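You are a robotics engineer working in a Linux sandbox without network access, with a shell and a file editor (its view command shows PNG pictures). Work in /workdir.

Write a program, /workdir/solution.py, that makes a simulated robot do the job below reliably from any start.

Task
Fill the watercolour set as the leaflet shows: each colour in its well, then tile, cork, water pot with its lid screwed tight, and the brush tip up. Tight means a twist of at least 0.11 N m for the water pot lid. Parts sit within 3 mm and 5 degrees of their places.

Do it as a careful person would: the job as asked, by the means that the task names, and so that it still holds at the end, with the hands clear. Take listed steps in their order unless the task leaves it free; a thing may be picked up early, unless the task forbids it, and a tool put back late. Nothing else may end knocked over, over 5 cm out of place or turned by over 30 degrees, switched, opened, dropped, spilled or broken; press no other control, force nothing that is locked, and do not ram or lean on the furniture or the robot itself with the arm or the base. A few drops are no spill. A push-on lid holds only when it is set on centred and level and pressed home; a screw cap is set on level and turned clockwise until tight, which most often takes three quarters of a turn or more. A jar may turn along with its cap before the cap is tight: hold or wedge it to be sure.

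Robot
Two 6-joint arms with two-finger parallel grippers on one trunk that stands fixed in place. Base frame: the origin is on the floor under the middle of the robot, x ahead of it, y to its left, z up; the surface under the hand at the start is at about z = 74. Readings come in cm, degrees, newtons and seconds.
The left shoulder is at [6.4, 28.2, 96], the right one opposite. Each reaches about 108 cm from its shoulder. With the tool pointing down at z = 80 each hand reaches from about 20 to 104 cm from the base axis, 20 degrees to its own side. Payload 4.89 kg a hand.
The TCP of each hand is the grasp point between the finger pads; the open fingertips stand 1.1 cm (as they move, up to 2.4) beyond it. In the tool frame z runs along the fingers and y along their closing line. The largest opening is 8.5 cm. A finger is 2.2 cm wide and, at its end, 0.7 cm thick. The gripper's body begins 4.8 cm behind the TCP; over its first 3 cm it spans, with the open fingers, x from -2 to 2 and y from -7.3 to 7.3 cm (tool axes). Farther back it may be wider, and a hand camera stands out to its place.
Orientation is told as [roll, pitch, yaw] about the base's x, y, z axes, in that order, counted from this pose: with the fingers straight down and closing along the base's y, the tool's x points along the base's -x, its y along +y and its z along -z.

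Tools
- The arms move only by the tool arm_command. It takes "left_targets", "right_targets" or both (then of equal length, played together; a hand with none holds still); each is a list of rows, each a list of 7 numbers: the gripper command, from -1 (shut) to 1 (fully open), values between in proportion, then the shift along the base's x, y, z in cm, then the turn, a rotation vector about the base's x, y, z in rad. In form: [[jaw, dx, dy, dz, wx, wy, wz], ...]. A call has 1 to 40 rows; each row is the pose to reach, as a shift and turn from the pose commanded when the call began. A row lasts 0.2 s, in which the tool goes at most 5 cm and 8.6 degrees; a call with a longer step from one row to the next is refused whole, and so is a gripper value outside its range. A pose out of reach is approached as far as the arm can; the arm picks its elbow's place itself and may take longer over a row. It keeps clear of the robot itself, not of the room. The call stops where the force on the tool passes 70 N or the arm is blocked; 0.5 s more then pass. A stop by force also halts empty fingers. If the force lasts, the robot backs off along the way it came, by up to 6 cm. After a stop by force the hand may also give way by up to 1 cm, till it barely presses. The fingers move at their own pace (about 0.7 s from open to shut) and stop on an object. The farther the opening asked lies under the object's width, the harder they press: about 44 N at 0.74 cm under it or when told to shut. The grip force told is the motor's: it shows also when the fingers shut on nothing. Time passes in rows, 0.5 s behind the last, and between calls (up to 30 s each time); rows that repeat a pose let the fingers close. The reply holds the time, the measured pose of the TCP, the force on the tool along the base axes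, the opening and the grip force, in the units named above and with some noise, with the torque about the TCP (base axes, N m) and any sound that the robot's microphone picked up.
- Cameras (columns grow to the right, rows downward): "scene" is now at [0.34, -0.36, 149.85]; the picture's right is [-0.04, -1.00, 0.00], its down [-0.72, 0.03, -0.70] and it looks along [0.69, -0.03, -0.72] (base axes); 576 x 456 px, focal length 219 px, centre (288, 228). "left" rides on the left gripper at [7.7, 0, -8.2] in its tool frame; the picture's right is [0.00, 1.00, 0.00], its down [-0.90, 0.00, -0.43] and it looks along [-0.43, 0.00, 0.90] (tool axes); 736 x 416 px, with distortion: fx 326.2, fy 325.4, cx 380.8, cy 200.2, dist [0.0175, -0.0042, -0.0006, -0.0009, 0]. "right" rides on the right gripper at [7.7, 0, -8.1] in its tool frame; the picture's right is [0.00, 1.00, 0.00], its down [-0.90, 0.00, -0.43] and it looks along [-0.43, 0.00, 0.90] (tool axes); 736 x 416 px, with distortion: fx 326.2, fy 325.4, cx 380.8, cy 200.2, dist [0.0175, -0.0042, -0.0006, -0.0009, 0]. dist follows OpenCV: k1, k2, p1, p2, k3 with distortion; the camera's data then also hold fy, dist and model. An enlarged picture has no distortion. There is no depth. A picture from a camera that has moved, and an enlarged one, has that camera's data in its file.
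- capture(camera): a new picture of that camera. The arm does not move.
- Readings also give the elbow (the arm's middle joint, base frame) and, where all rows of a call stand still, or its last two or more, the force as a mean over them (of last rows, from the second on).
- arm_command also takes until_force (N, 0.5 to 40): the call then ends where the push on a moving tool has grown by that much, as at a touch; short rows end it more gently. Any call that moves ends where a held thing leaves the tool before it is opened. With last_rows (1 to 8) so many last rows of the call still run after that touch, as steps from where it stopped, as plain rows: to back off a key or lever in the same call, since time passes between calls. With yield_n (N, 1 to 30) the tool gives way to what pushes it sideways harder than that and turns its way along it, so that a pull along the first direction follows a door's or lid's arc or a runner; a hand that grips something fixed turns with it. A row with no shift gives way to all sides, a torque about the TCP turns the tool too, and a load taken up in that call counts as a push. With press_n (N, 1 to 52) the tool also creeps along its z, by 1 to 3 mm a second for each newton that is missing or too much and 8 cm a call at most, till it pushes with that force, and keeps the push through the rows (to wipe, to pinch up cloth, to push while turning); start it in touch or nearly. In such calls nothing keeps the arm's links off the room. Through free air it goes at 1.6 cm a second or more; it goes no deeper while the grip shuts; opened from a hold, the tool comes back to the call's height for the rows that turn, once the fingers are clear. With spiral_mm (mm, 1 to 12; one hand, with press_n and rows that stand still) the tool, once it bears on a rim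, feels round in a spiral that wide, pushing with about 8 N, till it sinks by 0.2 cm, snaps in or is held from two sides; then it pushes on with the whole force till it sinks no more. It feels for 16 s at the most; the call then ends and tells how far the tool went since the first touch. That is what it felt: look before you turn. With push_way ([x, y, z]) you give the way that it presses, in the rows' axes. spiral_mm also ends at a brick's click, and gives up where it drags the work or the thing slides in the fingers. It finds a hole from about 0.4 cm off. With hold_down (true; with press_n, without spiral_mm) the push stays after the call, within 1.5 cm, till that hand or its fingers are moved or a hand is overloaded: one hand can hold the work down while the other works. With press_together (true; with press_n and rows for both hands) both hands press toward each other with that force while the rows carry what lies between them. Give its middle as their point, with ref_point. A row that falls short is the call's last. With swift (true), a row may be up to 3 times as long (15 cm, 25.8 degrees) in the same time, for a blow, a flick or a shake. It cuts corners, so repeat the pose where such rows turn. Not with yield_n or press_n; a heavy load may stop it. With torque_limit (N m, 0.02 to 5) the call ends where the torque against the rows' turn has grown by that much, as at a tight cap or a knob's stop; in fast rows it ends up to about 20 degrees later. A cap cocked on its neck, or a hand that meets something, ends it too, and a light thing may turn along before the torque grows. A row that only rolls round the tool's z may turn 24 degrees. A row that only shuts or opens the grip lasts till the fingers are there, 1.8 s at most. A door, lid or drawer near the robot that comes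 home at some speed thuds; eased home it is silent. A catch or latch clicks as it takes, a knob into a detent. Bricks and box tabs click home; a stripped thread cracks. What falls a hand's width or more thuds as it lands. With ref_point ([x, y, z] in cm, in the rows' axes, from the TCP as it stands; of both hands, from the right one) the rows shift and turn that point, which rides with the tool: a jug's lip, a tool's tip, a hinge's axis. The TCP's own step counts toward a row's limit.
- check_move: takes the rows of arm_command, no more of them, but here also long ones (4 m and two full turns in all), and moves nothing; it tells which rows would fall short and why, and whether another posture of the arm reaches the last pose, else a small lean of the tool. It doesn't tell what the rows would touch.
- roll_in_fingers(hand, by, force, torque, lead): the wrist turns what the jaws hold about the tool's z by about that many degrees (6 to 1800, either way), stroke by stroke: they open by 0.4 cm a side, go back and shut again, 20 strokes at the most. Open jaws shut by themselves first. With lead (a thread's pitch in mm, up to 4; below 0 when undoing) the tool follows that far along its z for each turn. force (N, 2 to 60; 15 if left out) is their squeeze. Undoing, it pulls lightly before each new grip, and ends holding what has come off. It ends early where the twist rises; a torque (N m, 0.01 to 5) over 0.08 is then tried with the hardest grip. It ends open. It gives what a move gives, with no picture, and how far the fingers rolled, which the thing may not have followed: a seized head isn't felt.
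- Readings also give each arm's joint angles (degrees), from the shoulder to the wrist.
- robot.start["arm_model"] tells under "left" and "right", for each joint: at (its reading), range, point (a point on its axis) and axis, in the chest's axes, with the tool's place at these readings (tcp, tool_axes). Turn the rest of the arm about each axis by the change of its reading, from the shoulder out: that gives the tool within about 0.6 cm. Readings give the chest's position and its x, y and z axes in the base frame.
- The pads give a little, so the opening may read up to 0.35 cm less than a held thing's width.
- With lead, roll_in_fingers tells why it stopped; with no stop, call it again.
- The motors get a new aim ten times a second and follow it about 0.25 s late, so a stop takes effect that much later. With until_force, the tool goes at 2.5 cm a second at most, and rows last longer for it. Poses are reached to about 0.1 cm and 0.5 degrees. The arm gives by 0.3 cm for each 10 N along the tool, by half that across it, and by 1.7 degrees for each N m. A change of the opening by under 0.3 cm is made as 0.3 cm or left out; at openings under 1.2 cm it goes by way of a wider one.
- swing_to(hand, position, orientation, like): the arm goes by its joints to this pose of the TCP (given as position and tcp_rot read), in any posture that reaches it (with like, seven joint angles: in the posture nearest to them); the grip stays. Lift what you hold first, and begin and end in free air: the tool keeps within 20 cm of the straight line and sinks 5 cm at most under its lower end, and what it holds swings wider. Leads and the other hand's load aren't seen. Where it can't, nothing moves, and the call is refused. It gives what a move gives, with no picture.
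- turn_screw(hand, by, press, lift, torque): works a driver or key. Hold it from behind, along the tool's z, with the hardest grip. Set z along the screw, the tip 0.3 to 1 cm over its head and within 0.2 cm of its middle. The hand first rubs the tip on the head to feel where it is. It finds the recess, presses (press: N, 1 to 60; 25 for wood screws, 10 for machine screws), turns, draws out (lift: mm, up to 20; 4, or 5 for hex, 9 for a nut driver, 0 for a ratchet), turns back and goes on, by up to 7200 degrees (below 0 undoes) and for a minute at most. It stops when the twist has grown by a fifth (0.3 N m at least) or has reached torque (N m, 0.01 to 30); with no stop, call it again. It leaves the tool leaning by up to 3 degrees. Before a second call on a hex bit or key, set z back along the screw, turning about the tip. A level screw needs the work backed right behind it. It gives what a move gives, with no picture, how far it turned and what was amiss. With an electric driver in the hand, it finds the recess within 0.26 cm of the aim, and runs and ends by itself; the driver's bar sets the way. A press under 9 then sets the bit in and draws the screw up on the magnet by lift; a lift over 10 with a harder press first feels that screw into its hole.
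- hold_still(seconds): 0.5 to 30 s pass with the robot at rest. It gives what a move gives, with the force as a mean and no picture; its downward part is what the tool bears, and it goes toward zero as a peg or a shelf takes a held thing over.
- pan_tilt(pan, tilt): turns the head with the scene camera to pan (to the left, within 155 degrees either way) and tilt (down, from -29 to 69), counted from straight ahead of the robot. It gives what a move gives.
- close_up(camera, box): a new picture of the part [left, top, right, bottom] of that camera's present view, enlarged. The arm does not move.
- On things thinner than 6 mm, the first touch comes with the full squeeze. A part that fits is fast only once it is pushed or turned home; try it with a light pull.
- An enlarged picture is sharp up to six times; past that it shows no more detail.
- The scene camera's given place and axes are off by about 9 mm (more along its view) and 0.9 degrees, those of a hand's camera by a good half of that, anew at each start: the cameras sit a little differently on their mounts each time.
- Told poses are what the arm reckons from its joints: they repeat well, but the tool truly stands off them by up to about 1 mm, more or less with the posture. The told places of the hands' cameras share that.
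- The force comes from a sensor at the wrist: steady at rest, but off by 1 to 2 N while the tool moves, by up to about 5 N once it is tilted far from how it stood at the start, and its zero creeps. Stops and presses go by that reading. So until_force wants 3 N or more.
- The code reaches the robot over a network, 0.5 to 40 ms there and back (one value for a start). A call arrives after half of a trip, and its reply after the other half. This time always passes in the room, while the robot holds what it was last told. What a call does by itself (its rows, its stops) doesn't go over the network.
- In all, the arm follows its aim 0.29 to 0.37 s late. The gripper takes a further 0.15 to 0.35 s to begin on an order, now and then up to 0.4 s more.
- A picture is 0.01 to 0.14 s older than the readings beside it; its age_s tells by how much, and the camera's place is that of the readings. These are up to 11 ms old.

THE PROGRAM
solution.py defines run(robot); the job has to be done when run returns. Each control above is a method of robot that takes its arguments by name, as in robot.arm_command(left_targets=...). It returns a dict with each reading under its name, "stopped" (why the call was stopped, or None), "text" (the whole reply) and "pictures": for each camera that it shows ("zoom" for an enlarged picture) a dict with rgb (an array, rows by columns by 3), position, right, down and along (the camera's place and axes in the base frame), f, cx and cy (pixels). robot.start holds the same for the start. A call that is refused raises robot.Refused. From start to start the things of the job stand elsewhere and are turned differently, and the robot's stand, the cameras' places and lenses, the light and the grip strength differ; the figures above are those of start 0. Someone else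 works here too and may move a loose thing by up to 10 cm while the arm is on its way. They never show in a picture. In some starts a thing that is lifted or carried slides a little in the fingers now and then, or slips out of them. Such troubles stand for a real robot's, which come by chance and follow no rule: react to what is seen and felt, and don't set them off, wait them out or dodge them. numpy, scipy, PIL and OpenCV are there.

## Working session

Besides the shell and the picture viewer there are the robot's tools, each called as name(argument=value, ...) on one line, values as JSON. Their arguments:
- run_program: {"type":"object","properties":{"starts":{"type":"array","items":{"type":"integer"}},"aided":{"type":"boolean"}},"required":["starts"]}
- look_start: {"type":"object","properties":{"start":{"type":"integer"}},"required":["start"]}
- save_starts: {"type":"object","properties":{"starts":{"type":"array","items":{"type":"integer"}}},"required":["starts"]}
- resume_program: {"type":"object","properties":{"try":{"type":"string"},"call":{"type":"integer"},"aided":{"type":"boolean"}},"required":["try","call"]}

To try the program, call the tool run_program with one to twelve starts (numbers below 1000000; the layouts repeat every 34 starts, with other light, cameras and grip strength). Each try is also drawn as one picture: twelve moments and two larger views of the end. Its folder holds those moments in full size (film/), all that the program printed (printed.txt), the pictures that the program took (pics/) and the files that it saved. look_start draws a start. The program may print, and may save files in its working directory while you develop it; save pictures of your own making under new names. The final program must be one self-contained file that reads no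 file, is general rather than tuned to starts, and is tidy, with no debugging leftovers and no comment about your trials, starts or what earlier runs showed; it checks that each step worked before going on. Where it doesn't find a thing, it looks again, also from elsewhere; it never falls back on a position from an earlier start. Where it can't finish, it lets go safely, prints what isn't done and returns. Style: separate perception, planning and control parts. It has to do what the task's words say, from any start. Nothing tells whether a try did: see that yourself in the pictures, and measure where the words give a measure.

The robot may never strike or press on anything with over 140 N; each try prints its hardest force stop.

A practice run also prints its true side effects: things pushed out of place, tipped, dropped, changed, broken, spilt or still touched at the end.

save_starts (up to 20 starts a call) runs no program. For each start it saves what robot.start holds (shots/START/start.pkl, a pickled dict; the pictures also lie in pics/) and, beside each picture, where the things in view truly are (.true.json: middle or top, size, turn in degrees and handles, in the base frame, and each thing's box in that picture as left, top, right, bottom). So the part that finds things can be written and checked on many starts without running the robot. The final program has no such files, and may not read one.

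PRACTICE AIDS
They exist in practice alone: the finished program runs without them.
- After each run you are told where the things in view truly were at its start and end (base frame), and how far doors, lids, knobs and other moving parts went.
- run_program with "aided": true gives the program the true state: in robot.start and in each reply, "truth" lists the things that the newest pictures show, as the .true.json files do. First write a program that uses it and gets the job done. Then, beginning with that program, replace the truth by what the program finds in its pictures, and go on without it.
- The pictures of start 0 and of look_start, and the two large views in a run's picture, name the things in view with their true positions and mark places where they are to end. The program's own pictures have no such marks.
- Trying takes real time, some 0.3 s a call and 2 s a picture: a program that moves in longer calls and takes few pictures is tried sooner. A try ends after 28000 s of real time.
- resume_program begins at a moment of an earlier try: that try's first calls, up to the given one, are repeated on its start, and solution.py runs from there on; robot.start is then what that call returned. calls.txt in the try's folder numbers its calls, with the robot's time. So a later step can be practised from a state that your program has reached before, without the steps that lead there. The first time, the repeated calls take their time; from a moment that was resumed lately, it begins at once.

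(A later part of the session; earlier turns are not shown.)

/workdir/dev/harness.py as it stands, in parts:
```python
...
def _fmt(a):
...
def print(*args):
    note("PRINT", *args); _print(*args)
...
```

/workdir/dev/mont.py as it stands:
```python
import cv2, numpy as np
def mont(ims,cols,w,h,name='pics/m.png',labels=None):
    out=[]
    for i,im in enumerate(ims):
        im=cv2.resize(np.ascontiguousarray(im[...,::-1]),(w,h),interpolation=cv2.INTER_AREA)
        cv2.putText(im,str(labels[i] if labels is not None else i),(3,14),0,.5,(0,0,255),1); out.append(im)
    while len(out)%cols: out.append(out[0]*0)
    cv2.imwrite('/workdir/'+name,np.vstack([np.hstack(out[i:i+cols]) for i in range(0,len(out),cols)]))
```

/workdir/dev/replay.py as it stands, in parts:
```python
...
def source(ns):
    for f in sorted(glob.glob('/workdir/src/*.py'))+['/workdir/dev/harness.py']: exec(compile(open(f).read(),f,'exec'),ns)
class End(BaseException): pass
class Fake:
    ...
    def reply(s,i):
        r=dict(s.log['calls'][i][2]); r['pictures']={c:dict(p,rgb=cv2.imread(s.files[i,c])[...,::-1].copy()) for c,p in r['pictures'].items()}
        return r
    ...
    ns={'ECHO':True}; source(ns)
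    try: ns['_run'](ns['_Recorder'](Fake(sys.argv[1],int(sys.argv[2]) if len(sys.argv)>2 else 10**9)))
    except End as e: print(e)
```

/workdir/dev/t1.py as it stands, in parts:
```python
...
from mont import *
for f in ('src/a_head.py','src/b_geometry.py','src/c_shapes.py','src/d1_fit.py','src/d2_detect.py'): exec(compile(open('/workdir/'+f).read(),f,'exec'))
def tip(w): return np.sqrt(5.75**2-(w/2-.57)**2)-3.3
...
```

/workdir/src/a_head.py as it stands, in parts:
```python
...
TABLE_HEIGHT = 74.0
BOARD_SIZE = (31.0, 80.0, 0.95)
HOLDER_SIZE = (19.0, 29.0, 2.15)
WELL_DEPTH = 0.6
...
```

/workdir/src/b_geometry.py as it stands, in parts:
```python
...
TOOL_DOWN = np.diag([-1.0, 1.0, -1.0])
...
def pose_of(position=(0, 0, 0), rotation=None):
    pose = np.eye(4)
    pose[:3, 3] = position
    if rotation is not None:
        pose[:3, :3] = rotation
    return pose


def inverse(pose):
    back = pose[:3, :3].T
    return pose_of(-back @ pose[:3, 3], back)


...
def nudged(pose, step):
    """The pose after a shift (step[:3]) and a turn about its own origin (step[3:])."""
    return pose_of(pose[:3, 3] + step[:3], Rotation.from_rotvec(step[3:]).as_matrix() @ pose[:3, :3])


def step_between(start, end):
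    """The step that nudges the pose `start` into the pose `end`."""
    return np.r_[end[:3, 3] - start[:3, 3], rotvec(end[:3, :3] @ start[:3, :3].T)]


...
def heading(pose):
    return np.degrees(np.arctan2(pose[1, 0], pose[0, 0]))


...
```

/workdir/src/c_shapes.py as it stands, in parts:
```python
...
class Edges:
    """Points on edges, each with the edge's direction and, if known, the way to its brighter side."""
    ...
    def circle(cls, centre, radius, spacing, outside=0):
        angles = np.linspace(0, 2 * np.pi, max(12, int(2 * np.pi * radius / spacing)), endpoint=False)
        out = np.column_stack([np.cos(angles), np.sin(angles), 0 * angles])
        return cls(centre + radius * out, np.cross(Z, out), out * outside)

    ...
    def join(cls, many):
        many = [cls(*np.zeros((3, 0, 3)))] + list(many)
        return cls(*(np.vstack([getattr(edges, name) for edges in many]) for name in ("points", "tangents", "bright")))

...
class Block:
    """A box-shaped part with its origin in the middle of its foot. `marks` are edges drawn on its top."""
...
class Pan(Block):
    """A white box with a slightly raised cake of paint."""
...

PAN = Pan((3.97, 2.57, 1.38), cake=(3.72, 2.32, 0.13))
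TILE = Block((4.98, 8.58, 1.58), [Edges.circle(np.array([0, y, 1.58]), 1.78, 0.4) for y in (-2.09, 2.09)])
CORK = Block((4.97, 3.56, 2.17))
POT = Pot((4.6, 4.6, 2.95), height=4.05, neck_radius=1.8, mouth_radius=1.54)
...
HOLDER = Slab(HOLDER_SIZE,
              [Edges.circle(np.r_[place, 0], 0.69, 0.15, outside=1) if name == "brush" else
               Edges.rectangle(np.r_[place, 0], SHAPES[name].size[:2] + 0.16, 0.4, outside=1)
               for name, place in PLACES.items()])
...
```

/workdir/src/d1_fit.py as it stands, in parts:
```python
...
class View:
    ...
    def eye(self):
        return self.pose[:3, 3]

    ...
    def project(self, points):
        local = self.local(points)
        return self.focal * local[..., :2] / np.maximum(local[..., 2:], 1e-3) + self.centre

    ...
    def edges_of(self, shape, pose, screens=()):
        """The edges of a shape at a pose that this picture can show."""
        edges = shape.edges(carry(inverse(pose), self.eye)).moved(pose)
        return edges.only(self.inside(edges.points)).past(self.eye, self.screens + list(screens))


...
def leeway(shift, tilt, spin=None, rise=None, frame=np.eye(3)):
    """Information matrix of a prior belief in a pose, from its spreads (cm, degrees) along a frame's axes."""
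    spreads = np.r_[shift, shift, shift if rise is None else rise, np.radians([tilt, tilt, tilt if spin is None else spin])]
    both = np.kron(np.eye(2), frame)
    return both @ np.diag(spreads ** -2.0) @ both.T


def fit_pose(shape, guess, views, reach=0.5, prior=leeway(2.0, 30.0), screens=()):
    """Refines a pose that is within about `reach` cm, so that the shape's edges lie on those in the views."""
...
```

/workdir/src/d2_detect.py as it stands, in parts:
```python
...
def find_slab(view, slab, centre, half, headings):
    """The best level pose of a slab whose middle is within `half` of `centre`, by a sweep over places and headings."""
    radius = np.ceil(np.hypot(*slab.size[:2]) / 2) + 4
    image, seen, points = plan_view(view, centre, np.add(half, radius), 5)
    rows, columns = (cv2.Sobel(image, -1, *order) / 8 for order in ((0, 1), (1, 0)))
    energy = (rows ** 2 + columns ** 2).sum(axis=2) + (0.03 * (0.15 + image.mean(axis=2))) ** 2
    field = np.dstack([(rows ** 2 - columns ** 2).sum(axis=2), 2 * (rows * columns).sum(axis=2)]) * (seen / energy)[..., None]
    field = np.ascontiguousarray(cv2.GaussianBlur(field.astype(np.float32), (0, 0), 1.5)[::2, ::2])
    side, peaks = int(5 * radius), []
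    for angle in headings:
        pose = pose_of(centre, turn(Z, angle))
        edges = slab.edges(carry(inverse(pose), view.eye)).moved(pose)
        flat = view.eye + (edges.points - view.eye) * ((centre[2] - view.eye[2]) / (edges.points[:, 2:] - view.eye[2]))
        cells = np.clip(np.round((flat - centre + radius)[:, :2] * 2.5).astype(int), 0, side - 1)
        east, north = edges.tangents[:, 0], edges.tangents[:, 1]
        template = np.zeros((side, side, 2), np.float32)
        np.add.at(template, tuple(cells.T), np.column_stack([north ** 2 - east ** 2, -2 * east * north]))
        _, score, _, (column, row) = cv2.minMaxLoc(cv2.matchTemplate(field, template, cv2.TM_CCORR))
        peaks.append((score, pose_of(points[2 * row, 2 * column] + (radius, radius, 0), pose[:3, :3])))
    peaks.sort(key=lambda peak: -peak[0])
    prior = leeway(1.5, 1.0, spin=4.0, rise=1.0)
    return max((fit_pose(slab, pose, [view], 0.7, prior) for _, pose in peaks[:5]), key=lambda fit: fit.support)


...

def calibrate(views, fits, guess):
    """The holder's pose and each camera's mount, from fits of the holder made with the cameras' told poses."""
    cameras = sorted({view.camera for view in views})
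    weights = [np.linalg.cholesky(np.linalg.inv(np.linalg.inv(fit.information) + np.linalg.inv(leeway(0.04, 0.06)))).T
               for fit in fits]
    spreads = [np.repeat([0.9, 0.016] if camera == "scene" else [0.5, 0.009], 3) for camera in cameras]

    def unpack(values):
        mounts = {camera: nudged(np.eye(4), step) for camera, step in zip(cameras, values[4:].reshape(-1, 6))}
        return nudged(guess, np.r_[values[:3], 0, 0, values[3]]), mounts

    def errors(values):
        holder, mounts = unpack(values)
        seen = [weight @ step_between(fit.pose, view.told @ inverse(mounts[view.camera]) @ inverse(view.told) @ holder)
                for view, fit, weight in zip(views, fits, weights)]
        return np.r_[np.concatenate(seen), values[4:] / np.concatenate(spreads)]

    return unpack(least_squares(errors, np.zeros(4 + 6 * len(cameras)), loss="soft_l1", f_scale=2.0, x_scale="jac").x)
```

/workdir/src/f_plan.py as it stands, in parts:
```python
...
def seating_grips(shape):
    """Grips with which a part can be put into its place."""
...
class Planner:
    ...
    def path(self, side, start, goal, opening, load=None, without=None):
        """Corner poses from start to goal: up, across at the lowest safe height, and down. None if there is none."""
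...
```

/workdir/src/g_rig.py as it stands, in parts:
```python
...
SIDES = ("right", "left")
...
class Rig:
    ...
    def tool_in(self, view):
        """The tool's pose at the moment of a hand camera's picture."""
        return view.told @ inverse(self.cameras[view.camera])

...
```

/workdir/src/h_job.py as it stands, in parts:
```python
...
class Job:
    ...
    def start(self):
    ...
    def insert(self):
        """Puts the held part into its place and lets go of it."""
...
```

```bash
cd /workdir && cat > dev/t8.py <<'E'
import sys; sys.path.insert(0,'/workdir/dev')
from replay import *
ns={}; source(ns); globals().update({k:v for k,v in ns.items() if k not in('print','run')})
F=Fake(sys.argv[1]); L=F.log
def tool(r,s): return pose_of(r[s+'_position'],Rotation.from_euler('xyz',r[s+'_tcp_rot'],degrees=True).as_matrix()@TOOL_DOWN)
cmd={s:tool(L['start'],s) for s in SIDES}
for i,(n,kw,r) in enumerate(L['calls'][:int(sys.argv[2])]):
    if n=='arm_command':
        s='left' if 'left_targets' in kw else 'right'; rows=np.array(kw[s+'_targets'])
        cmd[s]=nudged(cmd[s],rows[-1,1:])
        if r['stopped']: cmd[s]=tool(r,s)
        print(i+1,s[0],len(rows),'move',_fmt(rows[-1,1:]),'err',_fmt(step_between(cmd[s],tool(r,s))),'STOP' if r['stopped'] else '', r['clock'])
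E
python3 dev/t8.py 7 112 | tail -42; python3 - <<'E'
import pickle
L=pickle.load(open('/workdir/runs/007_start0/log.pkl','rb'))
print(L['calls'][72][2]['text']); print(L['calls'][73][2].keys()); print(L['calls'][74][2]['text']); print(L['calls'][75][2].keys())
E
```

```text
23 l 9 move [-14.6 2.8 -1.1mm 2.0 -7.2 -52.8d] err [0.0 -0.1 0.1mm 0.0 0.1 0.1d]  25.4
25 l 26 move [-419.7 587.5 110.9mm -3.9 5.8 128.0d] err [-0.2 -0.2 -0.5mm 0.0 -0.1 -0.2d]  31.5
26 r 27 move [450.8 469.3 -109.6mm 4.2 1.0 130.6d] err [-0.3 -0.1 0.0mm 0.0 -0.0 -0.3d]  37.6
28 r 9 move [-17.5 -5.7 -0.1mm 0.1 -1.5 -55.0d] err [-0.3 -0.5 0.1mm -0.0 0.2 -0.2d]  40.2
30 r 9 move [-10.0 14.5 -0.1mm -1.4 -1.0 -55.6d] err [0.1 -0.5 -0.6mm -0.0 0.0 -0.1d]  42.7
32 r 9 move [10.4 13.8 0.7mm -1.1 0.8 -55.6d] err [-0.7 -0.3 0.0mm -0.1 -0.1 0.0d]  45.3
34 r 9 move [18.5 -6.5 -0.8mm 0.1 1.7 -55.6d] err [-0.6 -0.9 0.1mm 0.0 0.1 -0.1d]  47.8
36 r 18 move [-67.8 -419.4 -129.2mm 26.2 24.3 104.9d] err [-0.4 -0.3 -0.0mm -0.0 -0.2 -0.1d]  59.1
38 r 8 move [-81.5 -13.3 26.2mm 7.2 -40.8 2.9d] err [0.0 -0.4 -0.0mm -0.2 0.2 -0.2d]  61.5
40 r 7 move [5.6 -0.1 -61.6mm -3.1 12.4 31.8d] err [0.2 -0.8 0.3mm -0.0 0.1 0.0d]  64.0
42 r 5 move [0.3 -0.0 20.0mm 0.0 0.0 0.0d] err [-0.3 -1.2 0.1mm -0.0 0.1 -0.1d]  65.8
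43 r 11 move [-308.5 -51.5 254.4mm -0.4 -0.8 -51.9d] err [-0.3 0.1 -0.6mm -0.1 -0.3 0.1d]  68.8
51 r 13 move [397.9 -76.1 -238.3mm 19.0 23.2 -6.0d] err [-0.2 -0.6 -0.2mm -0.0 -0.0 -0.0d]  74.6
53 r 8 move [-64.3 52.2 25.3mm -26.8 -32.0 -3.0d] err [0.1 -0.6 0.1mm 0.1 -0.0 0.2d]  77.0
55 r 7 move [2.4 -5.6 -60.1mm 9.4 8.6 -29.4d] err [-0.2 -1.0 0.0mm -0.0 0.0 0.2d]  79.3
57 r 12 move [0.2 1.1 -35.3mm 0.1 -0.2 -0.1d] err [-0.5 -1.0 0.3mm -0.2 0.2 -0.1d]  82.5
58 r 3 move [0.0 0.0 0.0mm 0.0 0.0 0.0d] err [-0.5 -1.0 0.3mm -0.2 0.2 -0.1d]  84.2
59 r 4 move [0.0 0.0 15.0mm 0.0 0.0 0.0d] err [-0.7 -0.6 -0.5mm -0.2 0.2 -0.1d]  85.7
61 r 23 move [161.6 520.3 33.0mm -2.0 -3.8 58.3d] err [-0.4 -0.4 -0.6mm -0.0 -0.0 -0.1d]  91.4
64 r 5 move [0.5 -0.8 -14.4mm -0.1 -0.4 -0.0d] err [0.0 -0.6 -0.2mm 0.0 -0.2 -0.0d]  93.2
67 r 3 move [-0.5 0.1 -0.3mm 0.1 0.2 -0.0d] err [-0.7 -0.8 0.0mm -0.1 -0.3 0.0d]  94.7
70 r 3 move [0.5 0.2 -0.4mm 0.1 0.0 -0.0d] err [-0.2 -1.1 -0.4mm -0.1 0.2 0.0d]  96.2
73 r 13 move [-0.3 0.5 -11.7mm 0.1 -0.4 0.0d] err [0.0 0.0 0.0mm 0.0 0.0 0.0d] STOP 98.8
74 r 3 move [0.0 0.0 0.0mm 0.0 0.0 0.0d] err [1.0 -0.2 -0.1mm 0.5 0.0 0.0d]  100.5
75 r 5 move [-2.4 -0.6 34.9mm 0.0 0.0 0.0d] err [0.9 -0.3 -0.4mm 0.5 -0.1 0.0d]  102.2
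78 r 19 move [-496.1 -491.4 248.1mm -0.2 4.2 -20.1d] err [0.7 0.1 -0.5mm 0.2 0.0 0.1d]  107.3
79 l 14 move [415.8 -200.2 -239.5mm 2.4 29.8 -17.1d] err [-0.4 -0.3 -0.6mm 0.0 -0.4 -0.1d]  110.8
81 l 8 move [-80.7 12.6 26.9mm -7.4 -40.6 -3.0d] err [-0.2 0.1 -0.8mm 0.1 -0.1 -0.2d]  113.2
83 l 7 move [0.3 4.5 -58.7mm 2.1 4.8 -39.1d] err [-0.8 -0.5 -0.7mm 0.0 -0.2 -0.3d]  115.5
85 l 12 move [3.9 -1.0 -35.2mm -0.8 -0.2 0.0d] err [-0.3 -0.2 -0.5mm -0.1 -0.4 -0.3d]  118.8
86 l 3 move [0.0 0.0 0.0mm 0.0 0.0 0.0d] err [-0.3 -0.2 -0.2mm -0.1 -0.4 -0.3d]  121.3
87 l 4 move [0.0 0.0 15.0mm 0.0 0.0 0.0d] err [-0.6 -0.0 -0.4mm -0.1 -0.4 -0.3d]  122.8
89 l 19 move [158.8 -360.0 32.1mm -0.4 -1.1 39.6d] err [-0.8 -0.0 -0.7mm -0.0 -0.3 -0.1d]  127.4
92 l 5 move [-0.0 0.7 -14.1mm -0.0 -0.3 -0.3d] err [-0.3 -0.3 -0.7mm 0.0 0.1 -0.3d]  129.2
95 l 3 move [-0.4 0.3 0.1mm -0.1 -0.4 0.1d] err [-0.0 -0.5 -0.7mm -0.0 -0.1 -0.4d]  130.7
98 l 3 move [-0.3 0.0 -0.1mm -0.0 0.1 0.1d] err [-0.8 -0.4 -0.6mm 0.0 -0.2 -0.0d]  132.2
101 l 14 move [0.5 -0.1 -12.0mm -0.0 0.1 -0.4d] err [0.0 0.0 0.0mm 0.0 0.0 0.0d] STOP 134.1
102 l 4 move [0.0 0.0 4.0mm 0.0 0.0 0.0d] err [0.6 0.9 0.2mm 0.0 0.0 0.0d]  135.6
105 l 3 move [0.0 -1.0 -1.0mm -0.1 0.1 -0.4d] err [0.5 0.0 -0.4mm 0.2 -0.1 -0.1d]  137.1
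108 l 3 move [0.2 0.9 0.7mm -0.2 0.1 0.1d] err [0.7 0.3 0.2mm -0.1 0.2 -0.2d]  138.5
111 l 14 move [-0.2 -0.4 -12.7mm 0.3 -0.4 0.1d] err [0.0 0.0 0.0mm 0.0 0.0 0.0d] STOP 140.7
112 l 4 move [0.0 0.0 4.0mm 0.0 0.0 0.0d] err [1.2 -0.2 0.1mm 0.0 -0.1 0.0d]  142.2
clock: 98.8
left_position: [35.98, 53.99, 107.94]
left_tcp_rot: [0.1, -0.1, 19.7]
left_contact_force: [0.0, -0.5, -0.3]
left_moment: [0.07, 0.02, 0.01]
left_grip_width: 8.52
left_grasp_force: 0.0
left_joint angles: [-46.3, -27.9, 0.0, 120.0, 92.3, 90.0, -26.6]
left_elbow: [-7.21, 27.1, 133.61]
right_position: [85.76, -4.77, 79.74]
right_tcp_rot: [0.4, -4.0, 0.1]
right_contact_force: [-0.2, -0.6, 1.1]
right_moment: [0.06, 0.08, 0.0]
right_grip_width: 2.6
right_grasp_force: 37.2
right_joint angles: [16.5, 63.5, 0.0, 44.0, 111.5, 90.7, 16.3]
right_elbow: [42.29, -30.58, 115.01]
right joints allow a turn about the tool's z of: [150.0, -190.0]
chest position: [-0.01, 0.01, 95.99]
chest axes: [[1.0, 0.0, 0.0], [0.0, 1.0, 0.0], [0.0, 0.0, 1.0]]
head pan, tilt: [-5.0, 46.1]
stopped in row 10 (right hand): the force on the tool changed by as much as was asked; the commanded pose now lies on the row's line, as far along as the tool got
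dict_keys(['stopped', 'text', 'clock', 'left_position', 'left_tcp_rot', 'left_contact_force', 'left_mean force', 'left_moment', 'left_grip_width', 'left_grasp_force', 'left_joint angles', 'left_elbow', 'right_position', 'right_tcp_rot', 'right_contact_force', 'right_mean force', 'right_moment', 'right_grip_width', 'right_grasp_force', 'right_joint angles', 'right_elbow', "right joints allow a turn about the tool's z of", 'chest position', 'chest axes', 'head pan, tilt', 'truth', 'pictures'])
clock: 102.2
left_position: [35.98, 53.98, 107.94]
left_tcp_rot: [0.1, -0.1, 19.7]
left_contact_force: [0.1, -0.2, -0.3]
left_mean force: [0.04, -0.28, -0.26]
left_moment: [0.03, 0.02, 0.0]
left_grip_width: 8.52
left_grasp_force: 0.0
left_joint angles: [-46.3, -27.9, 0.0, 120.0, 92.3, 90.0, -26.6]
left_elbow: [-7.21, 27.1, 133.61]
right_position: [85.61, -4.86, 83.19]
right_tcp_rot: [0.9, -4.1, 0.1]
right_contact_force: [-0.3, 0.5, -0.7]
right_mean force: [0.05, 0.06, -0.86]
right_moment: [-0.06, -0.05, -0.02]
right_grip_width: 3.28
right_grasp_force: 0.0
right_joint angles: [16.3, 61.1, 0.0, 43.6, 108.8, 90.2, 16.2]
right_elbow: [41.48, -30.91, 116.49]
right joints allow a turn about the tool's z of: [150.0, -190.0]
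chest position: [-0.01, 0.01, 95.99]
chest axes: [[1.0, 0.0, 0.0], [0.0, 1.0, 0.0], [0.0, 0.0, 1.0]]
head pan, tilt: [-5.0, 46.1]
dict_keys(['stopped', 'text', 'taken', 'truth', 'pictures'])
```

```bash
cd /workdir && cat > dev/t9.py <<'E'
import sys; sys.path.insert(0,'/workdir/dev')
from replay import *
ns={'ECHO':False}; source(ns); 
keep={}
orig=ns['calibrate']
def spy(views,fits,guess):
    keep.update(views=views,fits=fits,guess=guess); raise End()
ns['calibrate']=spy
try: ns['_run'](ns['_Recorder'](Fake(sys.argv[1],60)))
except End: pass
globals().update({k:v for k,v in ns.items() if k not in('print','run')})
views,fits,guess=keep['views'],keep['fits'],keep['guess']
def cal(zs,scale=1.0):
    cameras = sorted({view.camera for view in views})
    weights = [np.linalg.cholesky(np.linalg.inv(np.linalg.inv(fit.information) + np.linalg.inv(leeway(0.04, 0.06)))).T for fit in fits]
    spreads = [np.repeat([0.9, 0.016] if camera == "scene" else [0.5, 0.009], 3) for camera in cameras]
    def unpack(values):
        mounts = {camera: nudged(np.eye(4), step) for camera, step in zip(cameras, values[4:].reshape(-1, 6))}
        return nudged(guess, np.r_[values[:3], 0, 0, values[3]]), mounts
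    def errors(values):
        holder, mounts = unpack(values)
        seen = [weight @ step_between(fit.pose, view.told @ inverse(mounts[view.camera]) @ inverse(view.told) @ holder) for view, fit, weight in zip(views, fits, weights)]
        return np.r_[np.concatenate(seen), values[4:] / np.concatenate(spreads),(holder[2,3]-77.1)/zs]
    r=least_squares(errors, np.zeros(4 + 6 * len(cameras)), x_scale="jac")
    h,m=unpack(r.x); C=np.linalg.inv(r.jac.T@r.jac)
    print('cost',r.cost,h[:3,3].round(2),heading(h),'sd',np.sqrt(np.diag(C))[:3].round(3)); 
    for c in cameras: print(c,_fmt(step_between(np.eye(4),m[c])))
    for view,fit in zip(views,fits): print(view.camera,_fmt(step_between(fit.pose, view.told @ inverse(m[view.camera]) @ inverse(view.told) @ h)), 'up in cam',view.told[2,:3].round(2), round(np.linalg.norm(view.eye-h[:3,3])))
cal(10); cal(.01)
E
python3 dev/t9.py 7
```

```text
cost 22.03588967431999 [79.64 -6.99 76.91] 0.25048131093120046 sd [0.014 0.015 0.096]
left [-1.7 -1.1 5.7mm 0.2 -0.3 -0.7d]
right [-1.0 -0.2 0.2mm -0.2 -0.4 -0.2d]
scene [-5.7 2.2 -3.6mm 0.3 0.7 -0.1d]
scene [-0.0 0.0 -0.0mm -0.0 -0.0 -0.0d] up in cam [ 0.   -0.69 -0.72] 108
left [1.0 -0.1 -0.1mm 0.0 0.0 -0.0d] up in cam [ 0.31  0.12 -0.94] 30
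left [-0.1 -0.5 0.0mm 0.0 0.1 0.0d] up in cam [-0.12  0.44 -0.89] 29
left [0.3 -0.1 0.1mm -0.1 0.1 -0.0d] up in cam [ 0.    0.47 -0.88] 29
left [0.6 -0.2 -0.1mm -0.0 0.0 -0.0d] up in cam [-0.02  0.46 -0.89] 30
left [0.8 -0.3 0.1mm -0.0 0.0 0.0d] up in cam [ 0.1   0.45 -0.89] 30
right [-0.4 0.7 -0.1mm -0.0 0.2 0.0d] up in cam [ 0.05  0.46 -0.89] 29
right [-0.5 0.4 0.0mm -0.1 0.2 -0.0d] up in cam [ 0.03  0.46 -0.89] 29
right [-0.5 -0.0 -0.0mm -0.1 0.1 -0.0d] up in cam [-0.    0.46 -0.89] 29
right [-0.5 0.1 0.2mm -0.1 0.0 -0.0d] up in cam [-0.02  0.46 -0.89] 30
right [-0.5 0.1 -0.1mm -0.1 0.1 0.0d] up in cam [-0.05  0.46 -0.89] 30
cost 24.038261810151376 [79.64 -6.98 77.1 ] 0.25013569172433303 sd [0.014 0.013 0.01 ]
left [-1.6 -0.4 4.0mm 0.2 -0.3 -0.7d]
right [-1.0 0.6 -1.5mm -0.2 -0.4 -0.2d]
scene [-5.8 0.9 -5.0mm 0.3 0.7 -0.1d]
scene [-0.0 0.0 0.0mm -0.0 -0.0 -0.0d] up in cam [ 0.   -0.69 -0.72] 108
left [0.8 -0.6 0.0mm 0.0 0.0 -0.0d] up in cam [ 0.31  0.12 -0.94] 29
left [0.3 -0.5 0.1mm 0.0 0.1 0.0d] up in cam [-0.12  0.44 -0.89] 29
left [0.4 -0.1 0.1mm -0.1 0.1 -0.0d] up in cam [ 0.    0.47 -0.88] 29
left [0.5 -0.3 -0.0mm -0.0 0.0 -0.0d] up in cam [-0.02  0.46 -0.89] 30
left [0.8 -0.3 0.2mm -0.0 0.0 0.0d] up in cam [ 0.1   0.45 -0.89] 30
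right [-0.5 0.8 -0.1mm -0.0 0.2 0.0d] up in cam [ 0.05  0.46 -0.89] 29
right [-0.5 0.5 0.0mm -0.1 0.2 -0.0d] up in cam [ 0.03  0.46 -0.89] 29
right [-0.5 0.1 0.0mm -0.1 0.1 -0.0d] up in cam [-0.    0.46 -0.89] 29
right [-0.5 0.2 0.2mm -0.1 0.0 -0.0d] up in cam [-0.02  0.46 -0.89] 30
right [-0.6 0.3 -0.1mm -0.1 0.1 0.0d] up in cam [-0.05  0.46 -0.89] 30
```

```bash
cd /workdir && python3 - <<'E'
import re
p='src/a_head.py'; s=open(p).read()
s=s.replace("BOARD_SIZE = (31.0, 80.0, 0.95)","BOARD_SIZE = (31.0, 80.0, 0.9)").replace("(19.0, 29.0, 2.15)","(19.0, 29.0, 2.2)")
open(p,'w').write(s)
p='src/c_shapes.py'; s=open(p).read()
s=s.replace("Pan((3.97, 2.57, 1.38), cake=(3.72, 2.32, 0.13))","Pan((4.0, 2.6, 1.4), cake=(3.72, 2.32, 0.15))")
s=s.replace("Block((4.98, 8.58, 1.58), [Edges.circle(np.array([0, y, 1.58])","Block((5.0, 8.6, 1.6), [Edges.circle(np.array([0, y, 1.6])").replace("Block((4.97, 3.56, 2.17))","Block((5.0, 3.6, 2.2))")
open(p,'w').write(s)
p='src/d2_detect.py'; s=open(p).read()
s=s.replace("""        return np.r_[np.concatenate(seen), values[4:] / np.concatenate(spreads)]
""","""        height = holder[2, 3] - (TABLE_HEIGHT + BOARD_SIZE[2] + HOLDER_SIZE[2])
        return np.r_[np.concatenate(seen), values[4:] / np.concatenate(spreads), height / 0.04]
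""")
open(p,'w').write(s)
E
cat dev/t1.py | head -30
cat > dev/t10.py <<'E'
import sys; sys.path.insert(0,'/workdir/dev')
from replay import *
ns={'ECHO':False}; source(ns)
rec=[]
of=ns['fit_pose']
def spy(shape,guess,views,*a,**k):
    f=of(shape,guess,views,*a,**k); rec.append((len(ns['_LOG']['calls']),shape,f,views,a,k)); return f
ns['fit_pose']=spy
try: ns['_run'](ns['_Recorder'](Fake(sys.argv[1],int(sys.argv[2]))))
except End as e: print(e)
globals().update({k:v for k,v in ns.items() if k not in('print','run')})
print('\n'.join(l for l in _OUT if 'seen' not in l and 'text' not in l))
def draw(v,shape,pose,screens=(),k=2):
    im=cv2.resize((255*v.image).astype(np.uint8),None,fx=k,fy=k,interpolation=cv2.INTER_CUBIC)
    for p in v.project(v.edges_of(shape,pose,screens).points): cv2.circle(im,(int((p[0]+.5)*k),int((p[1]+.5)*k)),2,(0,255,0),-1)
    return im
ims=[]
for n in map(int,sys.argv[3:]):
    r=[r for r in rec if r[0]==n and r[1] is not HOLDER][-1]; ims.append(draw(r[3][-1],r[1],r[2].pose))
mont(ims,1,1472,832)
E
python3 dev/t10.py 7 67 63
```

```text
import sys,pickle,time; sys.path.insert(0,'/workdir/dev')
from mont import *
for f in ('src/a_head.py','src/b_geometry.py','src/c_shapes.py','src/d1_fit.py','src/d2_detect.py'): exec(compile(open('/workdir/'+f).read(),f,'exec'))
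def tip(w): return np.sqrt(5.75**2-(w/2-.57)**2)-3.3
def fingers(w):
    t=tip(w); o=[]
    for s in (-1,1):
        o+=[Box.between((-1.2,s*(w/2-.1),t+.1),(1.2,s*(w/2+1.5),t-4)),Box.between((-2,s*(w/2-.3),t-3.6),(2,s*(w/2+3.5),-9))]
    return o
def toolpose(st,h): return pose_of(st[h+'_position'],Rotation.from_euler('xyz',st[h+'_tcp_rot'],degrees=True).as_matrix()@TOOL_DOWN)
def mkview(l,mounts={}):
    h=l['cam']; sc=[]
    if h!='scene': sc=[b.moved(toolpose(l['state'],h)) for b in fingers(l['state'][h+'_grip_width'])]
    return View(l['pic'],h,mounts.get(h,np.eye(4)),sc)
def draw(view,shape,pose,im=None,col=(255,0,0),screens=()):
    if im is None: im=(view.image*255).astype(np.uint8)
    for p in view.project(view.edges_of(shape,pose,screens).points): cv2.circle(im,(int(p[0]*8),int(p[1]*8)),6,col,-1,cv2.LINE_AA,3)
    return im
NAMES={id(v):k for k,v in dict(pan=PAN,tile=TILE,cork=CORK,pot=POT,lid=LID,brush=BRUSH).items()}
red: the part has moved
end
6: find_set 0.94 0.69
35: calibration [0.95 0.97 0.97 0.97 0.96 0.98 0.96 0.97 0.98 0.99 0.98]
35: holder [79.65 -6.98 77.07] 0.22 board [83.13 -6.96 74.87] 0.21
39: inspect pan(66.96,-48.78,74.70 h-57 t1) [0.99 0.87] 3 pan(66.84,-48.80,74.75 h-58 t1)
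39: colours [[0.83 0.41 0.42] [0.56 0.19 0.20]]
39: transfer red right 3.85 5.80 4.00 <66.9,-48.8,77.0 h-148 z[-0.01, -0.01, -1.0]> None
41: last look [0.99 0.87 0.02] 0.02 [0.1 0.0 0.0mm 0.1 0.1 -0.1d]
41: PRINT red: the part has moved
54: inspect pan(69.82,-56.81,74.73 h-56 t3) [1.00 0.93] 3 pan(69.68,-56.84,74.76 h122 t1)
54: colours [[0.85 0.48 0.50] [0.64 0.17 0.19]]
54: transfer red right 2.28 4.40 2.60 <69.7,-56.9,77.2 h122 z[0.01, 0.02, -1.0]> None
56: last look [1.00 0.94 0.96] 0.95 [-0.0 -0.0 0.1mm -0.3 -0.0 -0.0d]
58: gripped 2.60 2.60 37.70 [-0.6 0.6 -0.2mm -0.0 0.5 -0.4d]
60: in hand [0.78] [-1.5 -0.5 0.0mm 0.2 4.0 0.1d]
63: in hand [0.81] [-0.2 0.3 0.5mm -0.3 -3.7 -0.7d]
63: holder [0.94 0.97] [0.8 -0.7 0.3mm 0.0 0.0 0.0d]
66: in hand [0.74] [-0.1 0.1 0.1mm -0.2 -0.1 -0.2d]
66: holder [0.96 1.00] [-0.0 -0.0 0.1mm 0.0 0.0 -0.0d]
66: line up [-1.5 -0.2 -8.4mm -0.7 3.8 -0.7d] [-0.7 -0.0 -1.3mm 0.4 -3.8 0.6d]
```

View /workdir/pics/m.png

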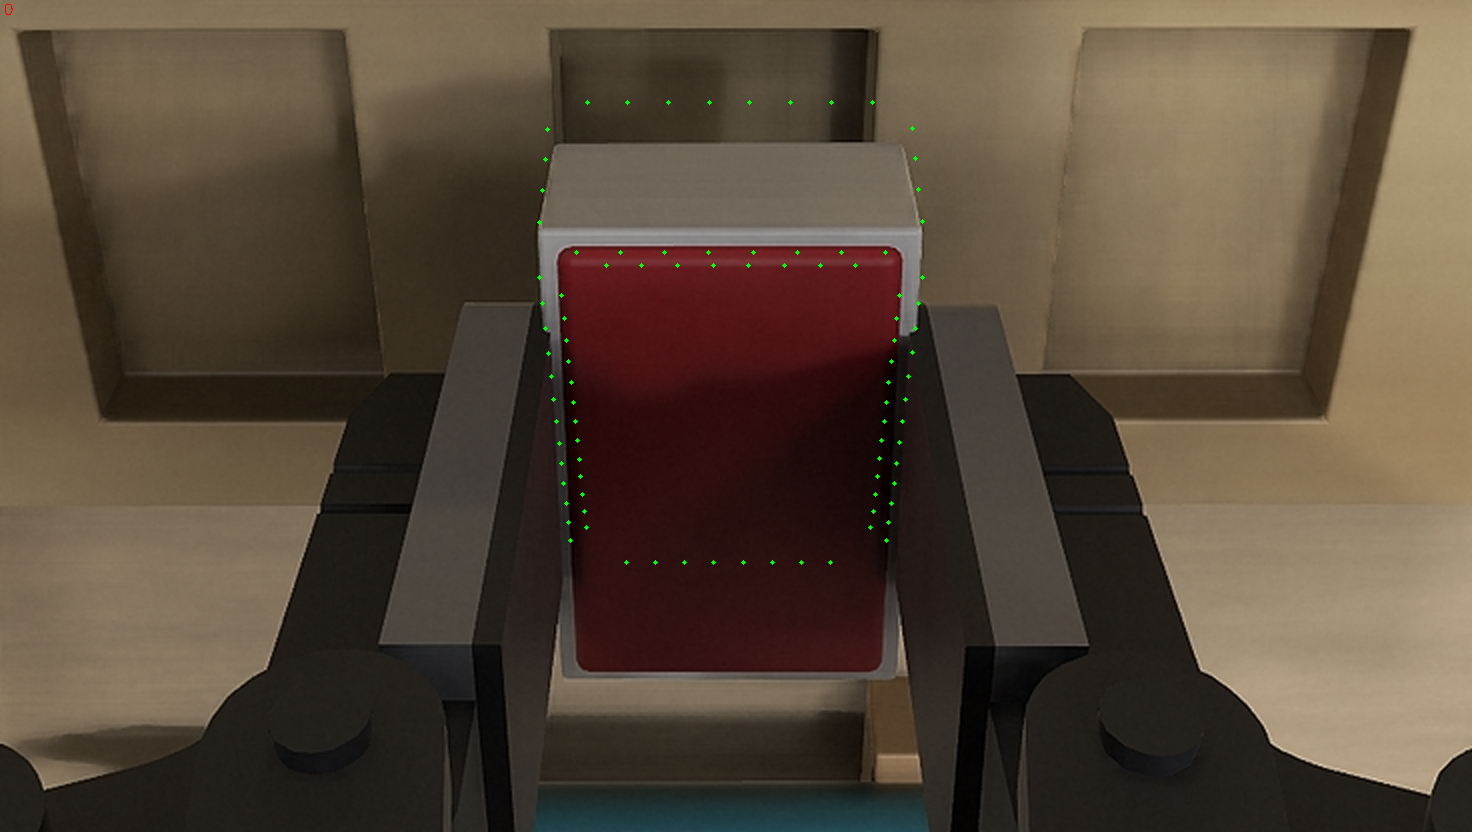

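```bash
cd /workdir && cat > dev/t11.py <<'E'
import sys; sys.path.insert(0,'/workdir/dev')
from replay import *
ns={'ECHO':False}; source(ns)
F=Fake(7); J=ns['Job'](ns['_Recorder'](F)); J.start()
globals().update({k:v for k,v in ns.items() if k not in('print','run')})
rig=J.rig
def at(n):
    r=F.reply(n-1); k=n-1
    while 'left_position' not in F.log['calls'][k][2]: k-=1
    rig.readings=F.log['calls'][k][2]; cam=F.log['calls'][n-1][1]['camera']; rig.held_width={s:None for s in SIDES}; rig.held_width[cam]=2.6
    return rig.view(list(r['pictures'].values())[0],cam)
for first,pitch,ns_ in ((60,0,(63,66,69,72)),(88,8,(91,94,97,100,110,123,139)),(169,0,(172,175)),(191,0,(194,197,200,203,206,209))):
  for n in ns_:
    out=[]
    for m in (n-1,n):
        v=at(m); tool=rig.tool_in(v)
        g=[g for g in seating_grips(PAN) if g.width<3 and abs(abs(g.cost*8)-pitch)<1]
        best=None
        for gg in g:
          for sp in ((0.5,.08,.5,.7,10,.7),(0.3,.08,.02,.7,.2,.7)):
            spreads=np.r_[sp[:3],np.radians(sp[3:])]; axes=np.kron(np.eye(2),tool[:3,:3]); prior=axes@np.diag(spreads**-2.)@axes.T
            f=fit_pose(PAN,tool@inverse(gg.pose),[v],.25,prior)
            if f.support>.6: out.append(f"{f.support:.2f}"+_fmt(step_between(inverse(gg.pose),inverse(tool)@f.pose)))
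    print(n,' '.join(out))
E
python3 dev/t11.py
```

```text
63 0.71[-1.8 -0.3 0.4mm 0.0 -0.2 -0.2d] 0.71[-1.5 -0.3 0.0mm -0.0 0.0 -0.2d] 0.79[-1.2 -0.1 0.0mm -0.1 0.7 -0.4d] 0.76[-1.5 -0.2 -0.0mm -0.0 0.0 -0.4d]
66 0.73[-1.4 -0.2 -0.0mm -0.1 0.2 -0.1d] 0.73[-1.5 -0.2 0.0mm -0.1 0.0 -0.1d] 0.78[-1.1 -0.1 -0.1mm -0.0 0.8 -0.4d] 0.78[-1.5 -0.2 -0.0mm 0.0 0.0 -0.4d]
69 0.75[-1.4 -0.2 0.0mm -0.1 0.2 -0.1d] 0.75[-1.5 -0.2 0.0mm -0.1 0.0 -0.1d] 0.77[-0.8 -0.2 -0.4mm -0.0 1.0 -0.3d] 0.78[-1.5 -0.2 -0.0mm -0.1 0.0 -0.4d]
72 0.73[-1.4 -0.2 0.0mm -0.1 0.2 -0.1d] 0.73[-1.5 -0.2 0.0mm -0.1 0.0 -0.1d] 0.79[-1.2 -0.1 -0.0mm -0.0 0.7 -0.4d] 0.78[-1.5 -0.2 -0.0mm 0.0 0.0 -0.4d]
91 0.71[1.1 0.2 -1.0mm -0.1 12.1 -0.1d] 0.70[0.1 0.1 0.2mm -0.0 0.6 0.0d] 0.70[-0.0 0.1 0.0mm 0.0 0.0 -0.0d] 0.75[1.3 0.1 -1.3mm -0.1 12.3 0.1d] 0.75[1.2 0.2 -1.1mm -0.3 1.3 -0.0d] 0.77[-0.2 0.2 -0.0mm -0.1 -0.0 -0.1d]
94 0.61[3.3 0.2 -0.5mm -0.0 14.9 -0.0d] 0.70[-0.1 0.1 0.4mm -0.0 0.5 -0.0d] 0.72[-0.1 0.2 0.0mm -0.0 0.0 -0.0d] 0.72[4.2 0.1 -1.6mm -0.1 16.5 -0.0d] 0.77[0.9 0.2 -0.8mm -0.3 1.1 -0.1d] 0.79[-0.2 0.1 -0.0mm -0.1 -0.0 -0.1d]
97 0.61[3.2 0.1 -0.4mm 0.1 15.1 -0.1d] 0.69[0.3 0.1 -0.0mm 0.0 0.8 -0.0d] 0.69[-0.1 0.2 0.0mm -0.0 0.0 -0.0d] 0.63[4.2 0.1 -1.5mm -0.2 15.4 -0.0d] 0.76[1.5 0.1 -1.5mm -0.2 1.5 -0.0d] 0.77[-0.2 0.2 -0.0mm -0.2 -0.0 -0.3d]
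100 0.75[0.7 0.1 -0.5mm -0.0 1.0 -0.1d] 0.69[-0.0 0.1 0.0mm -0.0 0.1 -0.0d] 0.64[4.2 0.1 -1.5mm -0.2 15.4 0.0d] 0.74[1.5 0.1 -1.5mm -0.2 1.5 -0.0d] 0.77[-0.2 0.2 -0.0mm -0.2 -0.0 -0.3d]
110 0.62[3.0 0.1 -0.2mm 0.1 14.5 -0.2d] 0.70[-0.3 0.1 0.6mm 0.0 0.4 -0.1d] 0.70[-0.1 0.1 0.0mm -0.0 0.0 -0.1d] 0.63[4.2 0.1 -1.5mm -0.2 15.4 -0.0d] 0.76[1.5 0.1 -1.5mm -0.2 1.5 -0.1d] 0.79[-0.2 -0.0 0.0mm 0.1 -0.0 0.3d]
123 0.71[0.3 0.2 -0.1mm -0.0 0.8 -0.0d] 0.72[-0.1 0.2 0.0mm -0.0 0.0 -0.1d] 0.72[4.1 0.1 -1.6mm -0.1 16.4 -0.1d] 0.76[1.0 0.2 -0.9mm -0.3 1.2 -0.1d] 0.76[-0.2 0.2 -0.0mm -0.1 -0.0 -0.1d]
139 0.68[-0.0 0.2 0.3mm 0.0 0.6 -0.1d] 0.71[-0.1 0.1 0.0mm -0.0 0.0 -0.0d] 0.63[4.1 0.1 -1.5mm -0.2 15.2 -0.1d] 0.78[0.7 0.2 -0.6mm -0.2 1.0 -0.1d] 0.79[-0.2 0.1 0.0mm -0.0 -0.0 -0.1d]
172 0.73[-1.6 -0.2 0.9mm -0.1 -1.8 0.1d] 0.75[-0.4 -0.2 -0.0mm -0.1 -0.1 0.1d] 0.78[-1.6 -0.2 0.6mm -0.1 -2.0 -0.2d] 0.76[-0.4 -0.2 0.0mm -0.1 0.1 0.0d]
175 0.72[-1.4 -0.2 0.8mm -0.1 -1.6 0.0d] 0.74[-0.4 -0.2 -0.0mm -0.1 -0.1 0.1d] 0.80[-1.6 -0.2 0.7mm -0.2 -2.0 -0.1d] 0.79[-0.4 -0.2 0.1mm 0.0 0.1 0.1d]
194 0.72[-1.1 0.1 0.4mm 0.0 -1.4 -0.1d] 0.71[-0.3 0.1 -0.0mm -0.0 -0.1 -0.1d] 0.79[-0.5 0.1 -0.7mm 0.2 -1.1 -0.1d] 0.82[-0.4 0.1 -0.0mm 0.2 -0.0 -0.0d]
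197 0.73[-1.0 0.1 0.5mm 0.1 -0.9 -0.2d] 0.74[-0.4 0.1 -0.0mm 0.0 -0.0 -0.2d] 0.77[-0.7 0.0 0.3mm 0.3 -0.3 -0.0d] 0.77[-0.4 0.1 -0.0mm 0.2 -0.0 -0.2d]
200 0.74[-1.0 0.1 0.4mm 0.1 -1.1 -0.2d] 0.74[-0.4 0.1 -0.0mm 0.0 -0.1 -0.2d] 0.81[-0.9 0.1 -0.2mm 0.2 -1.5 -0.2d] 0.83[-0.4 0.1 -0.0mm 0.2 -0.0 -0.0d]
203 0.74[-1.1 0.1 0.4mm 0.0 -1.1 -0.1d] 0.74[-0.4 0.1 -0.0mm 0.1 -0.0 -0.2d] 0.76[-0.7 -0.0 0.3mm 0.4 -0.3 0.0d] 0.78[-0.4 0.1 -0.0mm 0.2 -0.0 -0.1d]
206 0.72[-1.1 0.1 0.4mm 0.1 -1.2 -0.2d] 0.74[-0.4 0.1 -0.0mm 0.0 -0.1 -0.2d] 0.79[-0.8 0.1 -0.3mm 0.2 -1.4 -0.2d] 0.84[-0.4 0.1 -0.0mm 0.2 -0.0 -0.1d]
209 0.74[-1.2 0.1 0.5mm -0.0 -1.2 -0.1d] 0.72[-0.4 0.1 -0.0mm 0.0 -0.0 -0.2d] 0.79[-0.7 0.1 0.2mm 0.2 -0.3 -0.2d] 0.81[-0.4 0.2 -0.0mm 0.1 -0.0 -0.3d]
```

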